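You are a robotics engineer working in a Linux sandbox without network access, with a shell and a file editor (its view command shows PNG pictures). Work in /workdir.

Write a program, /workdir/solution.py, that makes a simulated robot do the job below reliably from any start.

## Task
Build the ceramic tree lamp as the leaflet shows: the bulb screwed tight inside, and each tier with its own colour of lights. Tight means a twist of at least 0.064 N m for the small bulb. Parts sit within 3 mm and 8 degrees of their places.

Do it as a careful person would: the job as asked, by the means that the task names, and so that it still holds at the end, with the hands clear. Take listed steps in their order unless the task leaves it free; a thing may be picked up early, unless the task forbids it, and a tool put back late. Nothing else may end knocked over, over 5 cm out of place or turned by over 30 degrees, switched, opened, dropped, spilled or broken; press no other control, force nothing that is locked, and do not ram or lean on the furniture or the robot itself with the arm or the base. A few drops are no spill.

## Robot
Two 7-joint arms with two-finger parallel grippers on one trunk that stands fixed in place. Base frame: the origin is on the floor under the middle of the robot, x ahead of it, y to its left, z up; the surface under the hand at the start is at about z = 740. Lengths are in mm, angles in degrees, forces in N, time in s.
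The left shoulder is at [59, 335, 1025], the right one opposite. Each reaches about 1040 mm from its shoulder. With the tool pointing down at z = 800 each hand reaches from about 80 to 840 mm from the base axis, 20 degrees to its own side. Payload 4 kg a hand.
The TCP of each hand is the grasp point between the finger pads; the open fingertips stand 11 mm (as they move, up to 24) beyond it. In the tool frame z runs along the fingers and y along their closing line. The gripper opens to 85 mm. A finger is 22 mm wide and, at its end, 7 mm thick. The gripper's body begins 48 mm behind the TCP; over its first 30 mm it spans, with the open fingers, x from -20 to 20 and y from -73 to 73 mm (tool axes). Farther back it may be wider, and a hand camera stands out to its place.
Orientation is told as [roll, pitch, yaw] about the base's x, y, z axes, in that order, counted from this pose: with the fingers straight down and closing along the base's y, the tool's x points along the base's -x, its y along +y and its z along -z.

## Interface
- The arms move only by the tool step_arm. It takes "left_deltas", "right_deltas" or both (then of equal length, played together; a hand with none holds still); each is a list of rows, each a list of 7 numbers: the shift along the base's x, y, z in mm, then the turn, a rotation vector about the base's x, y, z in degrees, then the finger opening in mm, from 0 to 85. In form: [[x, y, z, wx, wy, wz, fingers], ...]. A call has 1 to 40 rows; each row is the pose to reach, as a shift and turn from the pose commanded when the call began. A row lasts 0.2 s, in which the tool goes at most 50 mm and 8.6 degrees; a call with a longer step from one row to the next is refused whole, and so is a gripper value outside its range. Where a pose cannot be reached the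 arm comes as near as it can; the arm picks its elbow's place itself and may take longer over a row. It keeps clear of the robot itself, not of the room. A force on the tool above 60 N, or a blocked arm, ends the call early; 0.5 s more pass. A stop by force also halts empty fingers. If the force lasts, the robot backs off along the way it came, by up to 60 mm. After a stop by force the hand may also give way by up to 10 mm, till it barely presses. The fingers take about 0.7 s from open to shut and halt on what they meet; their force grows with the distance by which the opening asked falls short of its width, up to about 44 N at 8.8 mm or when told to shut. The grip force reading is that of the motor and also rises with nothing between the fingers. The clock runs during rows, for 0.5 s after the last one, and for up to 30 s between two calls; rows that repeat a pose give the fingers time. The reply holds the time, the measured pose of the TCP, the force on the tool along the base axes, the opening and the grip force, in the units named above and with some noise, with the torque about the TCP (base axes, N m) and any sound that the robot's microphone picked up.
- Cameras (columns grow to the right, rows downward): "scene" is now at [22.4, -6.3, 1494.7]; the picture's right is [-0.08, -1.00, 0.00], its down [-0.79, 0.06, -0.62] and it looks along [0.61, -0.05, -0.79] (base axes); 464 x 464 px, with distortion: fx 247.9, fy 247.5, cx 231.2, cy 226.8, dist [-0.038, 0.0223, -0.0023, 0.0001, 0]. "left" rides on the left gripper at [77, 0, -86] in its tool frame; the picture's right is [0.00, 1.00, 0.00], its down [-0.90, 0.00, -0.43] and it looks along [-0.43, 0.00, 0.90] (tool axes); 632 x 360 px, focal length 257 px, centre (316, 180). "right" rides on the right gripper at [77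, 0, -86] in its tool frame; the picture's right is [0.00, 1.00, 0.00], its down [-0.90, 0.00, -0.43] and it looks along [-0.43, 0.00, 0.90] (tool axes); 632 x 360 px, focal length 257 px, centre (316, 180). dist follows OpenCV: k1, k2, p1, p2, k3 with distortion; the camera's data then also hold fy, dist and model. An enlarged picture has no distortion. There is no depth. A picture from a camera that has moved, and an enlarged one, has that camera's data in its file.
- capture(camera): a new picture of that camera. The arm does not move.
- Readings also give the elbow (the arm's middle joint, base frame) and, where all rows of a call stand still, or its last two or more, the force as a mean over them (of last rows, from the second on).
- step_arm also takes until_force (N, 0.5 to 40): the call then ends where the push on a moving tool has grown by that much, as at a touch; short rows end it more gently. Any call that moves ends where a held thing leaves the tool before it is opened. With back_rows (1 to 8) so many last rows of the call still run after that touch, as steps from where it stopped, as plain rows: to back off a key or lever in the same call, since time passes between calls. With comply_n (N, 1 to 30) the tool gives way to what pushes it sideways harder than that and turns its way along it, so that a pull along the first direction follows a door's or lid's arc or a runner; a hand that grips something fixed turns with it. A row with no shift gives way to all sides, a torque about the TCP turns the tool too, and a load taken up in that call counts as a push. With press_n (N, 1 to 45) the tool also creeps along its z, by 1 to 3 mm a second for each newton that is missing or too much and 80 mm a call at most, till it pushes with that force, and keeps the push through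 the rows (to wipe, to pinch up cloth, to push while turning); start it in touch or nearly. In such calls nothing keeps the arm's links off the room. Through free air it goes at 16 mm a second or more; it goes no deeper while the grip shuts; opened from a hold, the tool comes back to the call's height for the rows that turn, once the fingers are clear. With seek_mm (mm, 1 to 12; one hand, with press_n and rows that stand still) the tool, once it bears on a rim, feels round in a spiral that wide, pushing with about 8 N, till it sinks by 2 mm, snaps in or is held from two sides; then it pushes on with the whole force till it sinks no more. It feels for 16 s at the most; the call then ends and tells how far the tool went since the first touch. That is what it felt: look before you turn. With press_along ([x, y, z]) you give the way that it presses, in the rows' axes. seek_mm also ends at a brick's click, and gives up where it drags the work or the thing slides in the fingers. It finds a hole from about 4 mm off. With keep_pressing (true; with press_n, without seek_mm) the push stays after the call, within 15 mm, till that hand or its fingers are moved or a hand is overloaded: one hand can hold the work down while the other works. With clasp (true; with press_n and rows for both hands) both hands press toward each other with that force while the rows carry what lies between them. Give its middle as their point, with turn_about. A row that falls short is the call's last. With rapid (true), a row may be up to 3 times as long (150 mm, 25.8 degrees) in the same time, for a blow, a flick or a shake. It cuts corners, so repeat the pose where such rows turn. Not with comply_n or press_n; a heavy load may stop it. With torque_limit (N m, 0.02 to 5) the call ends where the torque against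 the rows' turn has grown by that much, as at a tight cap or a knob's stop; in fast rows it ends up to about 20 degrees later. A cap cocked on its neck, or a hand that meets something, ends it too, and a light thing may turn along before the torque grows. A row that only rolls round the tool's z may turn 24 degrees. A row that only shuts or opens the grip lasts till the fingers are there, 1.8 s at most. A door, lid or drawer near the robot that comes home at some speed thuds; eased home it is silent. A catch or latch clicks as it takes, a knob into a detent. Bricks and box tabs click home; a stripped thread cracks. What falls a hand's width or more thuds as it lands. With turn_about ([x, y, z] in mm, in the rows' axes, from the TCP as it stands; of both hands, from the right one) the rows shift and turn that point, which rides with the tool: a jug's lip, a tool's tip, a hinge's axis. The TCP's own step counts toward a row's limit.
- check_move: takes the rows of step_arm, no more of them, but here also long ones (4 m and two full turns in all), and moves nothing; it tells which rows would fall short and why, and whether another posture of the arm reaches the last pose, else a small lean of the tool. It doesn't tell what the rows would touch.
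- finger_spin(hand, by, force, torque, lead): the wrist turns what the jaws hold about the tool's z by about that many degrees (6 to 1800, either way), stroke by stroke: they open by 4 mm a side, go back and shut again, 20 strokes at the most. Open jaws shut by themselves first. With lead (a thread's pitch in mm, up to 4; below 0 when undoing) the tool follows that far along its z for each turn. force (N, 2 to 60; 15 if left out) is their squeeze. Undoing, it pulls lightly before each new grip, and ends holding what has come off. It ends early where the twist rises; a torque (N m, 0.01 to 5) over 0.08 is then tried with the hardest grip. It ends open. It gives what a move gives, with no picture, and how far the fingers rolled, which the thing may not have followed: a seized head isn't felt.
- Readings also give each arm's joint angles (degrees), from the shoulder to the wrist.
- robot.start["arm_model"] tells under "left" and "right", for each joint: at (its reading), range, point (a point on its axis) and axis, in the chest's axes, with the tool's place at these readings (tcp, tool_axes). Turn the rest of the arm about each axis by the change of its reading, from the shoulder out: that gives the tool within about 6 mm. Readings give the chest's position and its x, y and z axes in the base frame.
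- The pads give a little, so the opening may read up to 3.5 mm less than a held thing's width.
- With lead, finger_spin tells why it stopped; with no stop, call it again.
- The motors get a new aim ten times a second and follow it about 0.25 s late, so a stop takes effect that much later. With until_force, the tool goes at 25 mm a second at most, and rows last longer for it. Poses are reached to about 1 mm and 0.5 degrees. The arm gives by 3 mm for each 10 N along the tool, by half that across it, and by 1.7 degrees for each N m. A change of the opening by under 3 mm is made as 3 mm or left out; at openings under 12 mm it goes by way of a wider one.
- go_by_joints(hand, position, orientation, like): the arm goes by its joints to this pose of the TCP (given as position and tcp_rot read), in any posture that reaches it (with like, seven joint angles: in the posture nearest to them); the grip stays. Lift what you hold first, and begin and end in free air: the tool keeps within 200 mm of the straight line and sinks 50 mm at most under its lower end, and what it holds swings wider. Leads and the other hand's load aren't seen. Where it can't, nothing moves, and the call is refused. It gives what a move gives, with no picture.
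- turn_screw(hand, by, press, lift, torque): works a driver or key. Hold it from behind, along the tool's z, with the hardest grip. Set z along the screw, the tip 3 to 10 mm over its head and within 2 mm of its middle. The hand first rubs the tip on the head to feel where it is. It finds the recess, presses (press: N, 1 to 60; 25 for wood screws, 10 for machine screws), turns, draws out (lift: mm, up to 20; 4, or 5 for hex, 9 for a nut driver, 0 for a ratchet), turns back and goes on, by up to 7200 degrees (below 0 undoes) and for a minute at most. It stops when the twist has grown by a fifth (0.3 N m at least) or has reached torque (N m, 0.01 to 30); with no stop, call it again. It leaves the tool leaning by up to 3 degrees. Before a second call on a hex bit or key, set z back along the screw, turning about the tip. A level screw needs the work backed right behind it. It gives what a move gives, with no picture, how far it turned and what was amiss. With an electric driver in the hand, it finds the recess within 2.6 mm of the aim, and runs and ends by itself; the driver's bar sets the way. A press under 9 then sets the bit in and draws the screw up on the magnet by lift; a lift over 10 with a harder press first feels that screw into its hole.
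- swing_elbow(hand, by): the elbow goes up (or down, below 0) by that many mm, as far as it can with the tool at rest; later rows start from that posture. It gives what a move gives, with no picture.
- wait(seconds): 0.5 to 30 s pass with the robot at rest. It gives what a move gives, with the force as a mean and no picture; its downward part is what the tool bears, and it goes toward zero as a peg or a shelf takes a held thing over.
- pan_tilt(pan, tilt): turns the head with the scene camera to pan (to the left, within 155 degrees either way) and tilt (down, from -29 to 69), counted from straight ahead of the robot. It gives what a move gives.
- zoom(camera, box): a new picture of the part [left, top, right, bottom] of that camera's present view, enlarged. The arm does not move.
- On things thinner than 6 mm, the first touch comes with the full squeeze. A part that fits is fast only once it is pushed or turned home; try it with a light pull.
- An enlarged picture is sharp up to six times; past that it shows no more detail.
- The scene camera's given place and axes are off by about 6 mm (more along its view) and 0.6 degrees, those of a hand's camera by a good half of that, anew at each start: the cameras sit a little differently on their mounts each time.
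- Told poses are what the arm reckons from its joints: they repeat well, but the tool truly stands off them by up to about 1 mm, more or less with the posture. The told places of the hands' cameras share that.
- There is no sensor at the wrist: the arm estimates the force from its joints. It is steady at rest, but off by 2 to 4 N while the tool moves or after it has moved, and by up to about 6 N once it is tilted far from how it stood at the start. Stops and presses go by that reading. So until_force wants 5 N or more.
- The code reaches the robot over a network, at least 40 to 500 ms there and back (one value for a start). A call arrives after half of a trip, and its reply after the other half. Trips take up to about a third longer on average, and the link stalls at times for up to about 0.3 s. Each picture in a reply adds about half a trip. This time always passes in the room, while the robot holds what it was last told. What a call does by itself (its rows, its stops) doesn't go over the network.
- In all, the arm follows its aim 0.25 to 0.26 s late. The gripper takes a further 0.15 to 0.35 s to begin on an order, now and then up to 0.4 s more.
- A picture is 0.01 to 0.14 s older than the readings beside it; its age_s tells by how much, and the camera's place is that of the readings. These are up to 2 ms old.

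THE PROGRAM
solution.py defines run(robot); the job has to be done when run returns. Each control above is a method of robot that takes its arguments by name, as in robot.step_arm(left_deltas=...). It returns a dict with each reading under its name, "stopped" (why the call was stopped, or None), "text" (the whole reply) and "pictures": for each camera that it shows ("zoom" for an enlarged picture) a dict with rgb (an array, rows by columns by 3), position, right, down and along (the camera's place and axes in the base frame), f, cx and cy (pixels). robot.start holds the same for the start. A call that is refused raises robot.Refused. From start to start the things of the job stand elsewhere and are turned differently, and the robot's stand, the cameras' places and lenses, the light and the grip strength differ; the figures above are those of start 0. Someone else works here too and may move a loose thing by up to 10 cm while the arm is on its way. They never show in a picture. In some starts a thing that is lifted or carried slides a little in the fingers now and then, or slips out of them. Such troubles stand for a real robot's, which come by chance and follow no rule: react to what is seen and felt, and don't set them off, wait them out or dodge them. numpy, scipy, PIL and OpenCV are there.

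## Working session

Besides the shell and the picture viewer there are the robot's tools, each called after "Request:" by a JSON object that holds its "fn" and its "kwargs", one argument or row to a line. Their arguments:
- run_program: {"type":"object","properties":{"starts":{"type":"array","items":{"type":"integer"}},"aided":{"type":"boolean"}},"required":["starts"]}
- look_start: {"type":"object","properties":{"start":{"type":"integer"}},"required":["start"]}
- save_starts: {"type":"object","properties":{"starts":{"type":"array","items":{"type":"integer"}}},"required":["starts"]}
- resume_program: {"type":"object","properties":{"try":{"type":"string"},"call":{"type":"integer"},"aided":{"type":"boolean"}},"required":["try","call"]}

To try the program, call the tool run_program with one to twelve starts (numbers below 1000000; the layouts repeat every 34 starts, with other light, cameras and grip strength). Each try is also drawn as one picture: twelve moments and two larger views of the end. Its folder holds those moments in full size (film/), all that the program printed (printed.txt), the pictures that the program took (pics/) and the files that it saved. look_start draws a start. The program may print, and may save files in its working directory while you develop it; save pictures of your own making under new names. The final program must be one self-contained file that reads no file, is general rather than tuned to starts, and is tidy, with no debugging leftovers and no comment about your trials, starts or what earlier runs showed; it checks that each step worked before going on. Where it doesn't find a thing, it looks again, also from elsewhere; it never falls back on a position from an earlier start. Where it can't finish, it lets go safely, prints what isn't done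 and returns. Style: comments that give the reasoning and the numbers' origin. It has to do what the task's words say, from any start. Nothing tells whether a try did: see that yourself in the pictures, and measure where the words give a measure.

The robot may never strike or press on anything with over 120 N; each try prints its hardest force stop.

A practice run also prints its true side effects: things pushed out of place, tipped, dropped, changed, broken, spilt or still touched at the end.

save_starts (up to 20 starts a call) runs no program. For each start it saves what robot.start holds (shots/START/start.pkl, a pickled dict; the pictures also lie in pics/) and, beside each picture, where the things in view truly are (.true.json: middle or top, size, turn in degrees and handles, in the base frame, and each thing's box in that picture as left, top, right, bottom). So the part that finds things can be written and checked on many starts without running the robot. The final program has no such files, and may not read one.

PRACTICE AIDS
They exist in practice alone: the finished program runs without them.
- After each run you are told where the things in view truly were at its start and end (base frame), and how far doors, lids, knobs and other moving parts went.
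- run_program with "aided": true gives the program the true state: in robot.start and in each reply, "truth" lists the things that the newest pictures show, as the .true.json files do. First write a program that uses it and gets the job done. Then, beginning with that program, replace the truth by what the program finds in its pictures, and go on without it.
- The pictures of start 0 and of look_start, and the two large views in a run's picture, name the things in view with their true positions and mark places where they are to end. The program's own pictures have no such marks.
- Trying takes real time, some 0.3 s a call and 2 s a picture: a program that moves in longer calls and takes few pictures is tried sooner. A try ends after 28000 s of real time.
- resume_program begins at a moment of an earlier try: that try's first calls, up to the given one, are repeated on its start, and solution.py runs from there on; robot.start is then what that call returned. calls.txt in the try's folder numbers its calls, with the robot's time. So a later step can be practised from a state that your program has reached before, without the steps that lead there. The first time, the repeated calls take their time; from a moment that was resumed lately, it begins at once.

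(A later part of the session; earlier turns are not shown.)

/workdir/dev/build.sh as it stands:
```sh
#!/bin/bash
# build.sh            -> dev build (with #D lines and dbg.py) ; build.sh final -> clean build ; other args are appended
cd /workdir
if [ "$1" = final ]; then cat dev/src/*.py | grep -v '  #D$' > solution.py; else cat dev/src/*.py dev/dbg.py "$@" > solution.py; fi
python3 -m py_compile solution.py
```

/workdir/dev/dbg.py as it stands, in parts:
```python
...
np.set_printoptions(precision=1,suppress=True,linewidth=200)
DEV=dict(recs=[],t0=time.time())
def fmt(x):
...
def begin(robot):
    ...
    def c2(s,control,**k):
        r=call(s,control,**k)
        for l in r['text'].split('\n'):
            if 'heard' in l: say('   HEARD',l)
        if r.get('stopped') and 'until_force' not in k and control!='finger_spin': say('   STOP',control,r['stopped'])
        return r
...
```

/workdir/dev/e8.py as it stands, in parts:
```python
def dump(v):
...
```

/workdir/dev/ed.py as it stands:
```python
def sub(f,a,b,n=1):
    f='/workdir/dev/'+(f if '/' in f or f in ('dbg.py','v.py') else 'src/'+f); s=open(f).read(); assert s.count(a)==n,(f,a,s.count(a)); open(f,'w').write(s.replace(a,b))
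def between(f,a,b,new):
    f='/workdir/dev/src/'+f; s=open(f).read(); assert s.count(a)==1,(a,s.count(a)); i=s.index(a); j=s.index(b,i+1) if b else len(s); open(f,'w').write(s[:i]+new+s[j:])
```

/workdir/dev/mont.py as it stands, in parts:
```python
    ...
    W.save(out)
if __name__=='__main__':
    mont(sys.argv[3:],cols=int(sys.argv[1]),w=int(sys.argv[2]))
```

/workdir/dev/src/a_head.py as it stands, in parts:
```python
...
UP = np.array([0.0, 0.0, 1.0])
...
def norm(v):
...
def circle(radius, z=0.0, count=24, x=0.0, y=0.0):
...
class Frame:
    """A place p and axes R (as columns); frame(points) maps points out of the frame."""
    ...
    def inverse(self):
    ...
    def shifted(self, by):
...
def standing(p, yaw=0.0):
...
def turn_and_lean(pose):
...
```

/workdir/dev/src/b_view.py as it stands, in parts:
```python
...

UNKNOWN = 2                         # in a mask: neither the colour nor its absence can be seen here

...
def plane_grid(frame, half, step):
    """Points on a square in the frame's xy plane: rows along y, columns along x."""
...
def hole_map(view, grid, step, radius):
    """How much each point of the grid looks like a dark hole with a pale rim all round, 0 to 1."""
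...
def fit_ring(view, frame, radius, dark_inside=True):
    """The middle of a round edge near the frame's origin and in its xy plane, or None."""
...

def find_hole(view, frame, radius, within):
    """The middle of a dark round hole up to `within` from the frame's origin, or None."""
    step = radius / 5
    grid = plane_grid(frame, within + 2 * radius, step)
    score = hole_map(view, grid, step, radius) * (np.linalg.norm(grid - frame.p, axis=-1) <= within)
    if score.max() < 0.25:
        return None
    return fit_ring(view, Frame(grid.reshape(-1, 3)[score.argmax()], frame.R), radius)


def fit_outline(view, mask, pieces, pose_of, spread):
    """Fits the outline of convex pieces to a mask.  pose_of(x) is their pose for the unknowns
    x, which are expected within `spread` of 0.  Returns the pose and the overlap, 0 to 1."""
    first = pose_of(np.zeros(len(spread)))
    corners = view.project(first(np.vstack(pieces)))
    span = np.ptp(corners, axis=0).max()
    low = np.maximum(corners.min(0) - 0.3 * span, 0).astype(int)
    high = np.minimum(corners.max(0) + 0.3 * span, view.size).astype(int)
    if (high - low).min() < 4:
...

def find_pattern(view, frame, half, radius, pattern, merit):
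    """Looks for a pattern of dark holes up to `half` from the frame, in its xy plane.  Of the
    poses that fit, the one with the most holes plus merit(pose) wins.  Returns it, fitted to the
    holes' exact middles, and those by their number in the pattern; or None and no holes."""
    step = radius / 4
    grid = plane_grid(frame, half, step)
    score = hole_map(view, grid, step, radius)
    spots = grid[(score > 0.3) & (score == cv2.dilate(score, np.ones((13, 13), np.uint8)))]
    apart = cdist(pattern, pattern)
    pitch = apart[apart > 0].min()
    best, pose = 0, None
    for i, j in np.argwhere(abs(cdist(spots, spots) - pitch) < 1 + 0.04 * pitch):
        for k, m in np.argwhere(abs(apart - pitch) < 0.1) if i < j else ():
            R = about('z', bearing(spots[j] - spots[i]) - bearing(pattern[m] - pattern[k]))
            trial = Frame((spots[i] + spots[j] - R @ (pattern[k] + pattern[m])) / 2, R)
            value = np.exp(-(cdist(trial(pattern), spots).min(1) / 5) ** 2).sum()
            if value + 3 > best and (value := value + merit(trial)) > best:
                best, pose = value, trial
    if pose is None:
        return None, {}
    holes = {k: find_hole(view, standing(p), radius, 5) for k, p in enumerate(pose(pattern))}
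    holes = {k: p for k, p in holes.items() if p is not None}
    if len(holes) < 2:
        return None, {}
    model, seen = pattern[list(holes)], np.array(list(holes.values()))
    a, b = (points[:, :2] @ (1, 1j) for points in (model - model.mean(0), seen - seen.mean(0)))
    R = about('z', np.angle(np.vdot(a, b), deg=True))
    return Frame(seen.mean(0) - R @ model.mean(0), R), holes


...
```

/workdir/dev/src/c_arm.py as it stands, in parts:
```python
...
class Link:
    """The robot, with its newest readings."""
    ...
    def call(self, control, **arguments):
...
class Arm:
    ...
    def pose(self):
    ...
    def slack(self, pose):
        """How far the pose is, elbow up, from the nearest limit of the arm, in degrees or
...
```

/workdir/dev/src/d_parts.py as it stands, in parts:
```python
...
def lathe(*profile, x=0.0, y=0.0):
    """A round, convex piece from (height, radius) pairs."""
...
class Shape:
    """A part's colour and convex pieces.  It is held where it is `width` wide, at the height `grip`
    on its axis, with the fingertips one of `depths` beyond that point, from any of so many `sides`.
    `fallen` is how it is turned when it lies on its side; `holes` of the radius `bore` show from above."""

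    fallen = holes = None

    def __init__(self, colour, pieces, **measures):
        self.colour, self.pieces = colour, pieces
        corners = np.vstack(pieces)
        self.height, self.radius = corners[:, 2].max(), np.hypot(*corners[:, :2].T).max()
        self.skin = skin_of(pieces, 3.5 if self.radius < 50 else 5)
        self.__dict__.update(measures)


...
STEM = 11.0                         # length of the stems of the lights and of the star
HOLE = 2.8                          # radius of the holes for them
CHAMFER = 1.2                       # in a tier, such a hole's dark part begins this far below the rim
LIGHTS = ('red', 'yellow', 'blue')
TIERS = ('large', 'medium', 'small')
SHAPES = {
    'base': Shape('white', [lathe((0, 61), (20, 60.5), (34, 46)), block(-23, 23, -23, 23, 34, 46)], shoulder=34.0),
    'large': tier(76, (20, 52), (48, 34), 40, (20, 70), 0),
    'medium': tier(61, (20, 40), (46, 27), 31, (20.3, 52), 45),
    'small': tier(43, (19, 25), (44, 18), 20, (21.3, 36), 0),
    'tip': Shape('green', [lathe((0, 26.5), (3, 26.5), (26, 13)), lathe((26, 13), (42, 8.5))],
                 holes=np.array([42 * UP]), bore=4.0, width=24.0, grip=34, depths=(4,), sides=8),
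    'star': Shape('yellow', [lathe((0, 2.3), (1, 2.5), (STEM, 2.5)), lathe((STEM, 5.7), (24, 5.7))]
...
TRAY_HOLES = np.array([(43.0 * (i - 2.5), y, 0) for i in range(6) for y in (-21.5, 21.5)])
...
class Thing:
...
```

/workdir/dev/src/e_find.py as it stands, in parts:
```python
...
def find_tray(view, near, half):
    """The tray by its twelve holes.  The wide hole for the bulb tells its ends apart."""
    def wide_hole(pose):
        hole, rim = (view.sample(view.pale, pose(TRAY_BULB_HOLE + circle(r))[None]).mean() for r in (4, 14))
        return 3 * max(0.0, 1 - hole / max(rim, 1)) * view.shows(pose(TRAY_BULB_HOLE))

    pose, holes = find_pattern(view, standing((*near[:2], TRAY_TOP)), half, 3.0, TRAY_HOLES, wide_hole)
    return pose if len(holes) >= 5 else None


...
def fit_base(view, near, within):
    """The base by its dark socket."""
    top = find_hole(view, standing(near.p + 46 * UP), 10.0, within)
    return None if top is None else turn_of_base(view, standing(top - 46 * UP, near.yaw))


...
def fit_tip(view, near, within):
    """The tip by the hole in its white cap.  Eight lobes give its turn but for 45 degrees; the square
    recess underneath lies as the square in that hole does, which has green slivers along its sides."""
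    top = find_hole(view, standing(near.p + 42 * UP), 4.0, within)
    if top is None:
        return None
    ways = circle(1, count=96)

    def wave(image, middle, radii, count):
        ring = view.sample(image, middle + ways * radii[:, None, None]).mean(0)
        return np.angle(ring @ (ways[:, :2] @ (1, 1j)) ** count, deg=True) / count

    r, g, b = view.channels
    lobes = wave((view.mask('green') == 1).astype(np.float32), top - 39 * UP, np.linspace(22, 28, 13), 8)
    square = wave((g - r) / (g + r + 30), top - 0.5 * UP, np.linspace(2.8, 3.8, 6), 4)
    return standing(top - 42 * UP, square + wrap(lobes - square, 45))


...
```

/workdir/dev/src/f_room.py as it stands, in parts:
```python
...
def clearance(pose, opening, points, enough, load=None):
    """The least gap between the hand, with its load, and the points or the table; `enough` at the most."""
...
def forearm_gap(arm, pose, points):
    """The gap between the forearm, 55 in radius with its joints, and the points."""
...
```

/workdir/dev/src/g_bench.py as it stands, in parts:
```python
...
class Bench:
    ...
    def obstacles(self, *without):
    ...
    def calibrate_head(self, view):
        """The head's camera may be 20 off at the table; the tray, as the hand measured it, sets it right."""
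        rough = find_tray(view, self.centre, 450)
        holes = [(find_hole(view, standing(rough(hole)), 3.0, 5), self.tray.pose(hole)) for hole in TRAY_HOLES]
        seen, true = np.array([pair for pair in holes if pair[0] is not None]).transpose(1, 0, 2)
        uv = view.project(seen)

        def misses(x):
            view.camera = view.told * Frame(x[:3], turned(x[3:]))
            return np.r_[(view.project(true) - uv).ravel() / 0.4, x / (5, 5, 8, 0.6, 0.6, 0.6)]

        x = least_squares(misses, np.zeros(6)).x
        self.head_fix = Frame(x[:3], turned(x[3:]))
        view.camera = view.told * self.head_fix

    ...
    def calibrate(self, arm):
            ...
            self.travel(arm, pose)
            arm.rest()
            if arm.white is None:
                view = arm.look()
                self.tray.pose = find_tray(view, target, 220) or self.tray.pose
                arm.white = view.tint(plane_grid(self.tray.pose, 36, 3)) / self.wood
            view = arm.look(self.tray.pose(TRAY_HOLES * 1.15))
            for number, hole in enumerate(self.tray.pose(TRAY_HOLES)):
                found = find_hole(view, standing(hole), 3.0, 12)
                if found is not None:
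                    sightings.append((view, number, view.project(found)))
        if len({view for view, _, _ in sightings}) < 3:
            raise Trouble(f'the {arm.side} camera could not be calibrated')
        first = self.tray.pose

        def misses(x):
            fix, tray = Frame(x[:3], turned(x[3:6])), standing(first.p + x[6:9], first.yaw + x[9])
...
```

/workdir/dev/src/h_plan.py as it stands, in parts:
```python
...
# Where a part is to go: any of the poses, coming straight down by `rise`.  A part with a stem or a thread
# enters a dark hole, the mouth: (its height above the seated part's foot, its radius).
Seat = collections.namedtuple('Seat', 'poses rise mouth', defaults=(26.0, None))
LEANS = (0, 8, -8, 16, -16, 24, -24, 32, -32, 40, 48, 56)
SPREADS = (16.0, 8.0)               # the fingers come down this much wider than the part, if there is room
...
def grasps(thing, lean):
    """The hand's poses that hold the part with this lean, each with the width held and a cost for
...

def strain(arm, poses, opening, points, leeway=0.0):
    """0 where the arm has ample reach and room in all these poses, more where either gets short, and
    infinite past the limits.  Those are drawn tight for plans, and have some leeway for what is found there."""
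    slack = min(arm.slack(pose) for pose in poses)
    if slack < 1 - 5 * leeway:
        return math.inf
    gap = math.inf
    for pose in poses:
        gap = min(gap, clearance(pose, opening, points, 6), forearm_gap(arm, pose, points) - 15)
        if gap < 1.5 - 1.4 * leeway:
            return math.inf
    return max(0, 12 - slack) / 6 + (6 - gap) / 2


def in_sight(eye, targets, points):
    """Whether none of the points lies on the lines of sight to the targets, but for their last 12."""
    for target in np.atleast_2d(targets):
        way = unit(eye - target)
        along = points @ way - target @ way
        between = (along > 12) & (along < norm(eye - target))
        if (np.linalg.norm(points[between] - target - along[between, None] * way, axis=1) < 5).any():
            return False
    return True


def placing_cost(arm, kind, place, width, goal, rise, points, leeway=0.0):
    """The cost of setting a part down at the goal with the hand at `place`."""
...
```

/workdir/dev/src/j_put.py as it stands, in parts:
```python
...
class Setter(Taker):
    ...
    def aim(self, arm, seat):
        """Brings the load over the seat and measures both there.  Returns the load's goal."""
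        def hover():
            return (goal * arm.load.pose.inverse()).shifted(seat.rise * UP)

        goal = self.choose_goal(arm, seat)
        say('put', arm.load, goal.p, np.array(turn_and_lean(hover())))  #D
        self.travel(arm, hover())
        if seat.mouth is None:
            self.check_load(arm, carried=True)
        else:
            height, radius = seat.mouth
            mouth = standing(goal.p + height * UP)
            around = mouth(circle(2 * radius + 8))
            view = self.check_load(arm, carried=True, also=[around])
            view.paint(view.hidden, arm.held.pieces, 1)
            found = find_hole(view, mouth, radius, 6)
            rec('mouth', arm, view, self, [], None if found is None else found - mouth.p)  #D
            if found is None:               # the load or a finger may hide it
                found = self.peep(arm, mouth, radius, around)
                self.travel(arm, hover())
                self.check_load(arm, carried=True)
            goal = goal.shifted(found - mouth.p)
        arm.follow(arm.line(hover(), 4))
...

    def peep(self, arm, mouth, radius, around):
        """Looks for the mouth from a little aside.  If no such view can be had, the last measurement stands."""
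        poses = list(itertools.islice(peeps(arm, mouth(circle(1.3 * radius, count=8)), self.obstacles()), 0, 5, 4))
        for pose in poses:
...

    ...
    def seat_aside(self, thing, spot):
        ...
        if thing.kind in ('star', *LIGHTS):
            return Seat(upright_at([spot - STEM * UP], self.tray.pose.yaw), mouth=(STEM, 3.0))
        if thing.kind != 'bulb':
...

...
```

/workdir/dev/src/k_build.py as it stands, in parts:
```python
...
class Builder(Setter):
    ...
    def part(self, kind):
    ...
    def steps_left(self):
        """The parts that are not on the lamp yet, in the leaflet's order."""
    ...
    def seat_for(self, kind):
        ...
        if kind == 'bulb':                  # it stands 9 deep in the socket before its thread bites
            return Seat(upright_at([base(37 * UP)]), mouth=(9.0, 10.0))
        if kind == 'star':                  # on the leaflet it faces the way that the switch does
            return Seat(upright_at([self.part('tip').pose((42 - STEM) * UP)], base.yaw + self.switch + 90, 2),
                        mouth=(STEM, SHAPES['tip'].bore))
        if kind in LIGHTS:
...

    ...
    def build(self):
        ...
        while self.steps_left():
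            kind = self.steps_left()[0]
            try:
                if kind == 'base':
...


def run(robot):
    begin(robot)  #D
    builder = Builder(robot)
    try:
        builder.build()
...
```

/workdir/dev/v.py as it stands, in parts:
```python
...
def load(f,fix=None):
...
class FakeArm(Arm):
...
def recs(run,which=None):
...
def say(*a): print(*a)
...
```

View /workdir/dev/z.png

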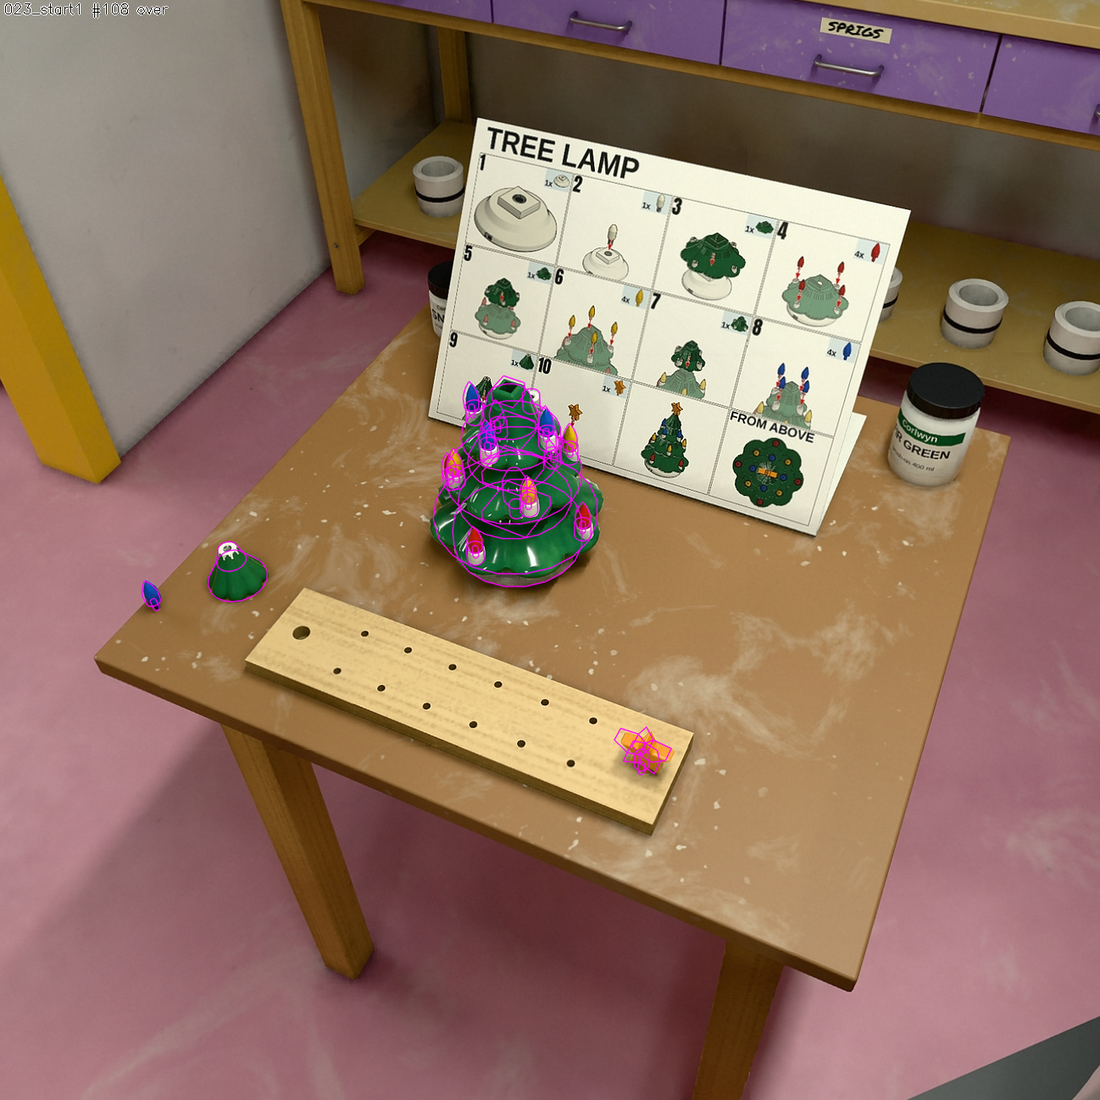

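```bash
cd /workdir/dev; cat > t31.py <<'E'
from v import *
v=next(recs('023_start1',[108])); B=v.B
seat=B.seat_for('blue'); print(seat.poses[0].p)
th=[t for t in B.loose if t.kind=='blue'][0]
pts=B.obstacles(th); arm=B.arms[1]
for lean in (0,8,-8,16,-16,24,-24,32):
  for di in (0,2):
    g,w,c=list(grasps(th,lean))[di]; hand=th.pose.inverse()*g
    row=[]
    for go in seat.poses:
        place=go*hand; poses=[place,place.shifted(26*UP),place.shifted(-45*place.R[:,2])]
        row.append((round(turn_and_lean(place)[0]),round(min(arm.slack(p) for p in poses)),round(min(clearance(p,w+9,pts,6) for p in poses),1)))
    print(lean,di,[r for r in sorted(row) if r[1]>-15 and r[2]>-3])
E
python3 t31.py
```

```text
[ 743.9  -251.85  878.3 ]
0 0 [(-150, -4, np.float64(0.0)), (-135, -4, np.float64(0.0)), (-120, -4, np.float64(0.0)), (-105, -4, np.float64(0.0)), (-90, -4, np.float64(0.0)), (-75, -4, np.float64(0.0)), (-60, -4, np.float64(1.8)), (-45, -4, np.float64(2.8)), (-30, -4, np.float64(0.7)), (-15, -4, np.float64(0.0)), (0, -4, np.float64(0.0)), (15, -4, np.float64(0.0)), (30, -4, np.float64(0.0)), (45, -4, np.float64(0.0)), (60, -4, np.float64(0.0)), (75, -4, np.float64(0.0)), (90, -4, np.float64(0.0)), (105, -4, np.float64(0.0)), (120, -4, np.float64(1.8)), (135, -4, np.float64(2.8)), (150, -4, np.float64(0.7)), (165, -4, np.float64(0.0))]
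0 2 [(-150, -6, np.float64(0.0)), (-135, -6, np.float64(0.0)), (-120, -6, np.float64(0.0)), (-105, -6, np.float64(0.0)), (-90, -6, np.float64(0.0)), (-75, -6, np.float64(0.0)), (-60, -6, np.float64(3.1)), (-45, -6, np.float64(4.7)), (-30, -6, np.float64(1.6)), (-15, -6, np.float64(0.0)), (0, -6, np.float64(0.0)), (15, -6, np.float64(0.0)), (30, -6, np.float64(0.0)), (45, -6, np.float64(0.0)), (60, -6, np.float64(0.0)), (75, -6, np.float64(0.0)), (90, -6, np.float64(0.0)), (105, -6, np.float64(0.0)), (120, -6, np.float64(3.1)), (135, -6, np.float64(4.7)), (150, -6, np.float64(1.6)), (165, -6, np.float64(0.0))]
8 0 [(-90, -11, np.float64(-2.1)), (-75, 2, np.float64(-2.1)), (-60, 14, np.float64(-2.0)), (-45, 21, np.float64(-2.0)), (-30, 25, np.float64(-2.1)), (-15, 28, np.float64(-2.1)), (0, 30, np.float64(-2.1)), (15, 29, np.float64(-2.1)), (30, 28, np.float64(-1.3)), (45, 25, np.float64(0.0)), (60, 21, np.float64(0.0)), (75, 13, np.float64(0.0)), (90, 1, np.float64(0.0)), (105, -12, np.float64(0.2))]
8 2 [(-90, -12, np.float64(0.0)), (-75, 1, np.float64(0.0)), (-60, 13, np.float64(1.4)), (-45, 21, np.float64(1.4)), (-30, 25, np.float64(1.2)), (-15, 28, np.float64(0.0)), (0, 29, np.float64(0.0)), (15, 29, np.float64(0.0)), (30, 28, np.float64(0.0)), (45, 25, np.float64(0.0)), (60, 20, np.float64(0.0)), (75, 12, np.float64(0.0)), (90, 0, np.float64(0.0)), (105, -13, np.float64(0.2))]
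-8 0 [(-150, 0, np.float64(-1.3)), (-135, 16, np.float64(0.0)), (-120, 21, np.float64(0.0)), (-105, 13, np.float64(0.0)), (-90, 1, np.float64(0.0)), (-75, -12, np.float64(0.2)), (90, -11, np.float64(-2.1)), (105, 2, np.float64(-2.1)), (120, 14, np.float64(-2.0)), (135, 21, np.float64(-2.0)), (150, 15, np.float64(-2.1)), (165, -1, np.float64(-2.1))]
-8 2 [(-150, 0, np.float64(0.0)), (-135, 16, np.float64(0.0)), (-120, 20, np.float64(0.0)), (-105, 12, np.float64(0.0)), (-90, 0, np.float64(0.0)), (-75, -13, np.float64(0.2)), (90, -12, np.float64(0.0)), (105, 1, np.float64(0.0)), (120, 13, np.float64(1.4)), (135, 21, np.float64(1.4)), (150, 15, np.float64(1.2)), (165, -1, np.float64(0.0))]
16 0 [(45, 39, np.float64(-0.2)), (60, 32, np.float64(0.0)), (75, 23, np.float64(0.0)), (90, 5, np.float64(0.0))]
16 2 [(-75, 6, np.float64(-2.4)), (-60, 23, np.float64(-2.4)), (-45, 32, np.float64(-1.4)), (-30, 39, np.float64(-2.4)), (-15, 44, np.float64(-2.4)), (0, 43, np.float64(-2.4)), (15, 43, np.float64(-2.4)), (30, 44, np.float64(0.0)), (45, 39, np.float64(0.0)), (60, 31, np.float64(0.0)), (75, 22, np.float64(0.0)), (90, 4, np.float64(0.0))]
-16 0 [(-135, 22, np.float64(-0.2)), (-120, 32, np.float64(0.0)), (-105, 23, np.float64(0.0)), (-90, 5, np.float64(0.0))]
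-16 2 [(-150, 4, np.float64(0.0)), (-135, 22, np.float64(0.0)), (-120, 31, np.float64(0.0)), (-105, 22, np.float64(0.0)), (-90, 4, np.float64(0.0)), (105, 6, np.float64(-2.4)), (120, 23, np.float64(-2.4)), (135, 32, np.float64(-1.4)), (150, 21, np.float64(-2.4)), (165, 3, np.float64(-2.4))]
24 0 [(45, 40, np.float64(-1.3)), (60, 40, np.float64(0.0)), (75, 27, np.float64(0.0)), (90, 7, np.float64(0.0))]
24 2 [(30, 32, np.float64(-0.9)), (45, 40, np.float64(0.0)), (60, 40, np.float64(0.0)), (75, 27, np.float64(0.0)), (90, 6, np.float64(0.0))]
-24 0 [(-135, 31, np.float64(-1.3)), (-120, 40, np.float64(0.0)), (-105, 27, np.float64(0.0)), (-90, 7, np.float64(0.0))]
-24 2 [(-150, 12, np.float64(-0.9)), (-135, 31, np.float64(0.0)), (-120, 40, np.float64(0.0)), (-105, 27, np.float64(0.0)), (-90, 6, np.float64(0.0))]
32 0 [(60, 35, np.float64(0.0)), (75, 30, np.float64(0.0)), (90, 8, np.float64(0.0))]
32 2 [(30, 21, np.float64(-1.4)), (45, 32, np.float64(-0.9)), (60, 35, np.float64(0.0)), (75, 30, np.float64(0.0)), (90, 7, np.float64(0.0))]
```

```bash
cd /workdir/dev; cat > p.py <<'E'
from ed import *
sub('h_plan.py','LEANS = (0, 8, -8, 16,','LEANS = (0, 4, -4, 8, -8, 16,')
between('h_plan.py','def strain(','def in_sight','''def strain(arm, poses, opening, points, leeway=0.0):
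    """0 where the arm has ample reach and room in all these poses, more where either gets short, and
    infinite past the limits.  Those are drawn tight for plans, and have some leeway for what is found there."""
    slack = min(arm.slack(pose) for pose in poses)
    if slack < -2 - 2 * leeway:
        return math.inf
    gap = math.inf
    for pose in poses:
        gap = min(gap, clearance(pose, opening, points, 6), forearm_gap(arm, pose, points) - 15)
        if gap < 0.7 - 0.6 * leeway:
            return math.inf
    return max(0, 12 - slack) / 6 + (6 - gap) / 2 + 4 * (slack < 1) + 4 * (gap < 1.5)


''')
sub('d_parts.py',"""    'tip': Shape('green', [lathe((0, 26.5), (3, 26.5), (26, 13)), lathe((26, 13), (42, 8.5))],
                 holes=np.array([42 * UP]), bore=4.0, width=24.0, grip=34, depths=(4,), sides=8),""",
"""    'tip': Shape('green', [lathe((0, 26.5), (3, 26.5), (31, 9.3)), lathe((31, 9), (42, 8.2))],
                 holes=np.array([42 * UP]), bore=CAP_HOLE, width=18.0, grip=37, depths=(6, 4), sides=8),""")
sub('d_parts.py',"""HOLE = 2.8                          # radius of the holes for them
""","""HOLE = Bore(2.8)                    # the holes for them in the tiers,
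TRAY_HOLE = Bore(3.0)               # in the tray,
CAP_HOLE = Bore(4.0, cap=8.2)       # and in the tip's white cap
SOCKET = Bore(10.0)                 # the bulb's socket
""")
sub('d_parts.py',"`holes` of the radius `bore` show from above","`holes` of that `bore` show from above")
sub('b_view.py',"""UNKNOWN = 2 ""","""Bore = collections.namedtuple('Bore', 'radius cap', defaults=(0.0,))     # a round hole; the radius of a pale cap round it
UNKNOWN = 2 """)
between('b_view.py','def find_hole','def fit_outline','''def find_hole(view, frame, bore, within):
    """The middle of a dark round hole up to `within` from the frame's origin, or None."""
    step = bore.radius / 5
    grid = plane_grid(frame, within + 2 * bore.radius, step)
    score = hole_map(view, grid, step, bore.radius) * (np.linalg.norm(grid - frame.p, axis=-1) <= within)
    if score.max() < 0.25:
        return None
    rough = Frame(grid.reshape(-1, 3)[score.argmax()], frame.R)
    middle = fit_ring(view, rough, bore.radius)
    if middle is None and bore.cap:                 # a glint may wipe out the hole's edge
        middle = fit_ring(view, rough, bore.cap, dark_inside=False)
    return middle


''')
sub('b_view.py','def find_pattern(view, frame, half, radius, pattern, merit)','def find_pattern(view, frame, half, bore, pattern, merit)')
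sub('b_view.py','''    step = radius / 4
    grid = plane_grid(frame, half, step)
    score = hole_map(view, grid, step, radius)''','''    step = bore.radius / 4
    grid = plane_grid(frame, half, step)
    score = hole_map(view, grid, step, bore.radius)''')
sub('b_view.py','find_hole(view, standing(p), radius, 5)','find_hole(view, standing(p), bore, 5)')
sub('e_find.py','half, 3.0, TRAY_HOLES','half, TRAY_HOLE, TRAY_HOLES')
sub('e_find.py','46 * UP), 10.0, within','46 * UP), SOCKET, within')
sub('e_find.py','42 * UP), 4.0, within','42 * UP), CAP_HOLE, within')
sub('g_bench.py','rough(hole)), 3.0, 5)','rough(hole)), TRAY_HOLE, 5)')
sub('g_bench.py','standing(hole), 3.0, 12)','standing(hole), TRAY_HOLE, 12)')
sub('h_plan.py',"(its height above the seated part's foot, its radius)","(its height above the seated part's foot, its bore)")
sub('j_put.py','height, radius = seat.mouth','height, bore = seat.mouth')
sub('j_put.py','circle(2 * radius + 8)','circle(2 * bore.radius + 8)')
sub('j_put.py','find_hole(view, mouth, radius,','find_hole(view, mouth, bore,',2)
sub('j_put.py','mouth, radius, around)','mouth, bore, around)',2)
sub('j_put.py','circle(1.3 * radius,','circle(1.3 * bore.radius,')
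sub('j_put.py','mouth=(STEM, 3.0)','mouth=(STEM, TRAY_HOLE)')
sub('k_build.py','mouth=(9.0, 10.0)','mouth=(9.0, SOCKET)')
sub('k_build.py',"mouth=(STEM, SHAPES['tip'].bore)","mouth=(STEM, CAP_HOLE)")
E
python3 p.py; ./build.sh; ls ../shots | head -80 | tr '\n' ' '; ls ../shots/1/ ../shots/1/pics; python3 -c "
import json; d=json.load(open('/workdir/shots/1/pics/000_scene.true.json')); print(str(d)[:1500])"; grep -n "tip" ../runs/023_start9/log.txt | head -3;  grep -n "" ../runs/023_start9/calls.txt | sed -n 480,500p | cut -c1-150
```

```text
0 1 10 100 101 102 103 104 105 106 107 108 109 11 110 111 112 113 114 115 116 117 118 119 12 120 121 122 123 124 125 126 127 128 129 13 130 131 132 133 134 135 136 137 138 139 14 15 16 17 18 19 2 20 21 22 23 24 25 26 27 28 29 3 30 31 32 33 4 5 6 7 8 9 ../shots/1/:
pics
start.pkl

../shots/1/pics:
000_left.json
000_left.png
000_left.true.json
000_right.json
000_right.png
000_right.true.json
000_scene.json
000_scene.png
000_scene.true.json
{'time_s': 0.0, 'things': [{'name': 'lamp base', 'centre': [721.0, -227.0, 763.0], 'size': [126.0, 126.0, 46.0], 'yaw': -39.0, 'tilt': 0, 'foot_top_z': [740.0, 786.0], 'box': [209, 222, 235, 242]}, {'name': 'large tree tier', 'centre': [865.0, -80.0, 770.0], 'size': [155.0, 155.0, 60.0], 'yaw': 42.0, 'tilt': 0, 'foot_top_z': [740.0, 800.0], 'box': [169, 208, 202, 232]}, {'name': 'red twist light', 'centre': [694.0, 72.0, 758.0], 'size': [13.0, 13.0, 37.0], 'yaw': -16.0, 'tilt': 0, 'foot_top_z': [740.0, 777.0]}, {'name': 'red twist light', 'centre': [508.0, -63.0, 758.0], 'size': [13.0, 13.0, 37.0], 'yaw': 168.0, 'tilt': 0, 'foot_top_z': [740.0, 777.0]}, {'name': 'red twist light', 'centre': [455.0, -136.0, 758.0], 'size': [13.0, 13.0, 37.0], 'yaw': -176.0, 'tilt': 0, 'foot_top_z': [740.0, 777.0]}, {'name':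 'red twist light', 'centre': [627.0, -176.0, 758.0], 'size': [13.0, 13.0, 37.0], 'yaw': -147.0, 'tilt': 0, 'foot_top_z': [740.0, 777.0]}, {'name': 'medium tree tier', 'centre': [556.0, -350.0, 769.0], 'size': [124.0, 124.0, 58.0], 'yaw': 148.0, 'tilt': 0, 'foot_top_z': [740.0, 798.0], 'box': [246, 240, 275, 263]}, {'name': 'yellow twist light', 'centre': [546.0, -18.0, 758.0], 'size': [13.0, 13.0, 37.0], 'yaw': 104.0, 'tilt': 0, 'foot_top_z': [740.0, 777.0]}, {'name': 'yellow twist light', 'centre': [392.0, -179.0, 758.0], 'size': [13.0, 13.0, 37.0], 'yaw': -74.0, 'tilt': 0, 'foot_top_z': [740.0, 777.0]}, {'name': 'yellow twist light', 'centre': [585.0, -8.0, 758.0], 'size'
163:  759 take tip left 1.44 [-54.5 8.0] [709.4 122.7 794.1] 24.00 16.00
167:Trying again: the fingers did not close on the tip.
170:  776 take tip left 2.20 [35.4 8.0] [706.7 120.2 794.1] 24.00 16.00
480:480 758.9 s wait
481:481 759.0 s zoom
482:482 762.4 s step_arm
483:483 763.5 s wait
484:484 763.5 s zoom
485:485 763.6 s zoom
486:486 765.3 s step_arm
487:487 767.6 s step_arm
488:488 768.8 s step_arm
489:489 770.1 s step_arm
490:490 771.9 s step_arm
491:491 776.0 s step_arm
492:492 776.1 s capture
493:493 776.2 s zoom
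494:494 776.3 s zoom
495:495 776.4 s zoom
496:496 776.5 s zoom
497:497 776.6 s zoom
498:498 776.7 s zoom
499:499 776.8 s zoom
500:500 776.9 s zoom
```

```bash
cd /workdir/dev; cat >> dbg.py <<'E'
def checkpoint(B):
    def flat(x):
        if isinstance(x,Frame): return ('F',x.p,x.R)
        if isinstance(x,Thing): return ('T',x.kind,flat(x.pose))
        if isinstance(x,Arm): return ('A',x.side)
        if isinstance(x,list): return ('L',[flat(y) for y in x])
        if isinstance(x,tuple): return ('U',[flat(y) for y in x])
        return ('V',x)
    st=dict(B={k:flat(v) for k,v in B.__dict__.items() if k not in('link','arms')},arms=[{k:flat(v) for k,v in a.__dict__.items() if k!='link'} for a in B.arms],model=B.link.robot.start.get('arm_model'))
    os.makedirs('cp',exist_ok=True); pickle.dump(st,open(f"cp/{DEV['calls']}.pkl",'wb')); say('== step',B.steps_left()[0],'after call',DEV['calls'])
def resumed(robot):
    import base64
    st=pickle.loads(base64.b64decode(RESUME)); B=Builder.__new__(Builder); B.link=Link(robot); B.arms=[Arm.__new__(Arm),Arm.__new__(Arm)]
    def full(x):
        k=x[0]
        return Frame(x[1],x[2]) if k=='F' else Thing(x[1],full(x[2])) if k=='T' else B.arms[x[1]=='right'] if k=='A' else [full(y) for y in x[1]] if k=='L' else tuple(full(y) for y in x[1]) if k=='U' else x[1]
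    for a,d in zip(B.arms,st['arms']): a.link=B.link; a.__dict__.update({k:full(v) for k,v in d.items()})
    B.__dict__.update(DEFAULTS); B.__dict__.update({k:full(v) for k,v in st['B'].items()}); B.get_ready=lambda:None; DEV['calls']=RESUME_CALL
    return B
RESUME=None; DEFAULTS={}
E
cat > p.py <<'E'
from ed import *
sub('dbg.py',"DEV=dict(recs=[],","DEV=dict(calls=0,recs=[],")
sub('dbg.py',"        r=call(s,control,**k)\n","        r=call(s,control,**k); DEV['calls']+=1\n")
sub('k_build.py',"            kind = self.steps_left()[0]\n","            checkpoint(self)  #D\n            kind = self.steps_left()[0]\n")
sub('k_build.py',"    builder = Builder(robot)\n","    if RESUME: Builder.__init__ = lambda s, r: None  #D\n    builder = Builder(robot)\n    if RESUME: builder = resumed(robot)  #D\n")
E
python3 p.py
cat > res.sh <<'E'
#!/bin/bash
# res.sh RUN CALL [extra.py] : dev build that resumes from a checkpoint
cd /workdir; echo "RESUME='$(base64 -w0 runs/$1/cp/$2.pkl)'; RESUME_CALL=$2" > dev/_res.py; dev/build.sh dev/_res.py $3
E
chmod +x res.sh; ./build.sh
cat > t32.py <<'E'
from v import *
rows=[]
for s in range(34):
    T=json.load(open(f'/workdir/shots/{s}/pics/000_scene.true.json'))['things']
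    b=[t for t in T if t['name']=='lamp base']
    if not b: print(s,'no base'); continue
    p=np.array(b[0]['centre'][:2]); d=[norm(p-(59,335*k)) for k in (1,-1)]; rows.append((round(min(d)),s,p,round(max(d))))
for r in sorted(rows,key=lambda r:r[0]): print(r)
E
python3 t32.py
```

```text
(415, 11, array([468., 267.]), 728)
(419, 22, array([470., 255.]), 719)
(468, 27, array([520., 255.]), 749)
(523, 29, array([ 554., -166.]), 704)
(555, 8, array([ 581., -146.]), 710)
(559, 30, array([ 604., -210.]), 771)
(567, 5, array([ 619., -244.]), 806)
(569, 4, array([ 605., -176.]), 748)
(576, 18, array([ 623., -217.]), 789)
(577, 10, array([577., -80.]), 664)
(578, 23, array([ 614., -175.]), 754)
(590, 9, array([ 605., -112.]), 706)
(601, 25, array([ 619., -117.]), 720)
(605, 13, array([ 654., -223.]), 816)
(605, 31, array([ 654., -223.]), 816)
(608, 16, array([ 658., -231.]), 824)
(608, 21, array([ 655., -213.]), 810)
(619, 19, array([ 671., -239.]), 839)
(623, 24, array([ 654., -152.]), 769)
(635, 7, array([ 689., -258.]), 865)
(641, 32, array([ 683., -189.]), 815)
(645, 12, array([658., -97.]), 739)
(647, 2, array([ 689., -187.]), 818)
(647, 6, array([654., -81.]), 726)
(648, 17, array([647., -63.]), 710)
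(656, 20, array([ 683., -131.]), 779)
(659, 14, array([667., -80.]), 736)
(659, 28, array([668., -83.]), 739)
(661, 33, array([669., -80.]), 738)
(671, 1, array([ 721., -227.]), 868)
(674, 0, array([ 698., -122.]), 786)
(685, 26, array([683., -52.]), 734)
(686, 3, array([ 715., -133.]), 806)
(698, 15, array([707., -76.]), 767)
```

```bash
cd /workdir/dev; cat > t33.py <<'E'
from v import *
def tree(p,yaw):
    B=Builder.__new__(Builder); B.arms=[FakeArm('left'),FakeArm('right')]; B.colours=LIGHTS; B.switch=0
    B.tree=[Thing('base',standing((*p,740),yaw))]
    for k,z in zip((*TIERS,'tip'),(774,822,868,912)): B.tree.append(Thing(k,standing((*p,z),yaw)))
    for k,c in zip(TIERS,LIGHTS):
        t=B.part(k); B.tree+=[Thing(c,standing(q)) for q in t.pose(t.shape.sockets-STEM*UP)]
    return B
def best(B,kind,seat,pts):
    th=Thing(kind,seat.poses[0]); out=(math.inf,)
    for lean in LEANS:
      seen=set()
      for arm in B.arms:
        for g,w,c in list(grasps(th,lean))[:len(th.shape.depths)*(1 if kind in LIGHTS else 8)]:
            if c+abs(lean)/8>=out[0]: continue
            hand=th.pose.inverse()*g
            for go in seat.poses:
                k=c+abs(lean)/16+placing_cost(arm,kind,go*hand,w,go,seat.rise,pts)
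                if k<out[0]: out=(k,arm.side[0],lean)
    return out
if __name__=='__main__':
  for p in ((707,-76),(715,-133),(721,-227),(669,-80),(654,-223),(554,-166),(468,267)):
    for kind in ('star','tip','blue','yellow'):
        row=[]
        for yaw in range(0,180 if kind=='star' else 90,15):
            B=tree(p,yaw); full=list(B.tree); worst=(0,)
            order=['base','large','red','medium','yellow','small','blue','tip','star']
            for drop in [t for t in full if t.kind==kind] or [None]:
                B.tree=[t for t in full if t is not drop and order.index(t.kind)<=order.index(kind)]
                worst=max(worst,best(B,kind,B.seat_for(kind),np.vstack([t.skin for t in B.tree])))
            row.append(f'{worst[0]:.1f}'+''.join(map(str,worst[1:])))
        print(p,kind,' '.join(row),flush=True)
E
time python3 t33.py
```

```text
(707, -76) star 3.4r-24 4.0l-32 3.5l-24 3.0r-24 2.0r-16 2.0r-16 2.4r8 1.9r8 1.9r8 2.5r8 2.0r-16 2.0r-16
(707, -76) tip 1.0r8 1.0r8 1.0r8 1.0r8 1.0r8 1.0r8
(707, -76) blue 10.5r8 10.8r8 7.0r-32 10.6r8 10.3r8 10.3r8
(707, -76) yellow 4.6r8 4.5r8 4.4r8 4.6r8 4.6r8 4.6r8
(715, -133) star 3.6r-24 7.0l40 4.4l-32 2.0r-16 2.0r-16 1.4r8 1.0r8 1.0r8 1.0r8 1.1r8 2.0r-16 2.0r-16
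(715, -133) tip 1.0r8 1.0r8 1.0r8 1.0r8 1.0r8 1.0r8
(715, -133) blue 6.0r8 4.4r8 6.0r4 8.5r8 8.5r8 8.4r8
(715, -133) yellow 2.0r8 2.0r8 2.0r8 2.0r8 1.9r8 2.0r8
(721, -227) star 4.4r-24 7.0l56 2.1r-16 1.4r8 1.0r8 1.0r8 1.0r8 1.0r8 1.0r8 1.0r8 1.2r8 2.0r-16
(721, -227) tip 0.5r4 0.5r4 0.5r4 0.5r4 0.5r4 0.5r4
(721, -227) blue 4.4r8 4.4r8 4.4r8 3.9r4 3.8r4 5.1r4
(721, -227) yellow 2.0r8 1.9r4 1.9r8 1.9r8 1.9r8 1.9r8
(669, -80) star 1.7r8 3.0l-24 3.4l-16 1.8r8 1.0r8 1.0r8 0.9r4 0.7r4 0.7r4 0.9r4 1.0r8 1.0r8
(669, -80) tip 0.5r4 0.5r4 0.5r4 0.5r4 0.5r4 0.5r4
(669, -80) blue 2.8r4 2.8r4 2.8r4 2.8r4 2.8r4 2.8r4
(669, -80) yellow 1.4r4 1.4r4 1.4r4 1.4r4 1.4r4 1.4r4
(654, -223) star 0.0r0 0.0r0 0.0r0 0.0r0 0.0r0 0.0r0 0.0r0 0.0r0 0.0r0 0.0r0 0.0r0 0.0r0
(654, -223) tip 0.0r0 0.0r0 0.0r0 0.0r0 0.0r0 0.0r0
(654, -223) blue 1.5r0 1.5r0 1.5r0 1.4r0 1.3r0 1.5r0
(654, -223) yellow 0.8r0 0.8r0 0.8r0 0.8r0 0.8r0 0.8r0
(554, -166) star 0.0r0 0.0r0 0.0r0 0.0r0 0.0r0 0.0r0 0.0r0 0.0r0 0.0r0 0.0r0 0.0r0 0.0r0
(554, -166) tip 0.0r0 0.0r0 0.0r0 0.0r0 0.0r0 0.0r0
(554, -166) blue 1.5r0 1.5r0 1.5r0 1.5r0 1.3r0 1.4r0
(554, -166) yellow 0.8r0 0.8l0 0.8r0 0.8r0 0.8r0 0.8r0
(468, 267) star 0.0l0 0.0l0 0.0l0 0.0l0 0.0l0 0.0l0 0.0l0 0.0l0 0.0l0 0.0l0 0.0l0 0.0l0
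(468, 267) tip 0.0l0 0.0l0 0.0l0 0.0l0 0.0l0 0.0l0
(468, 267) blue 1.5l0 1.5l0 1.3l0 1.3l0 1.5l0 1.5l0
(468, 267) yellow 0.8l0 0.8l0 0.8l0 0.8l0 0.8l0 0.8l0
real	0m51.924s
user	0m51.854s
sys	0m0.062s
```

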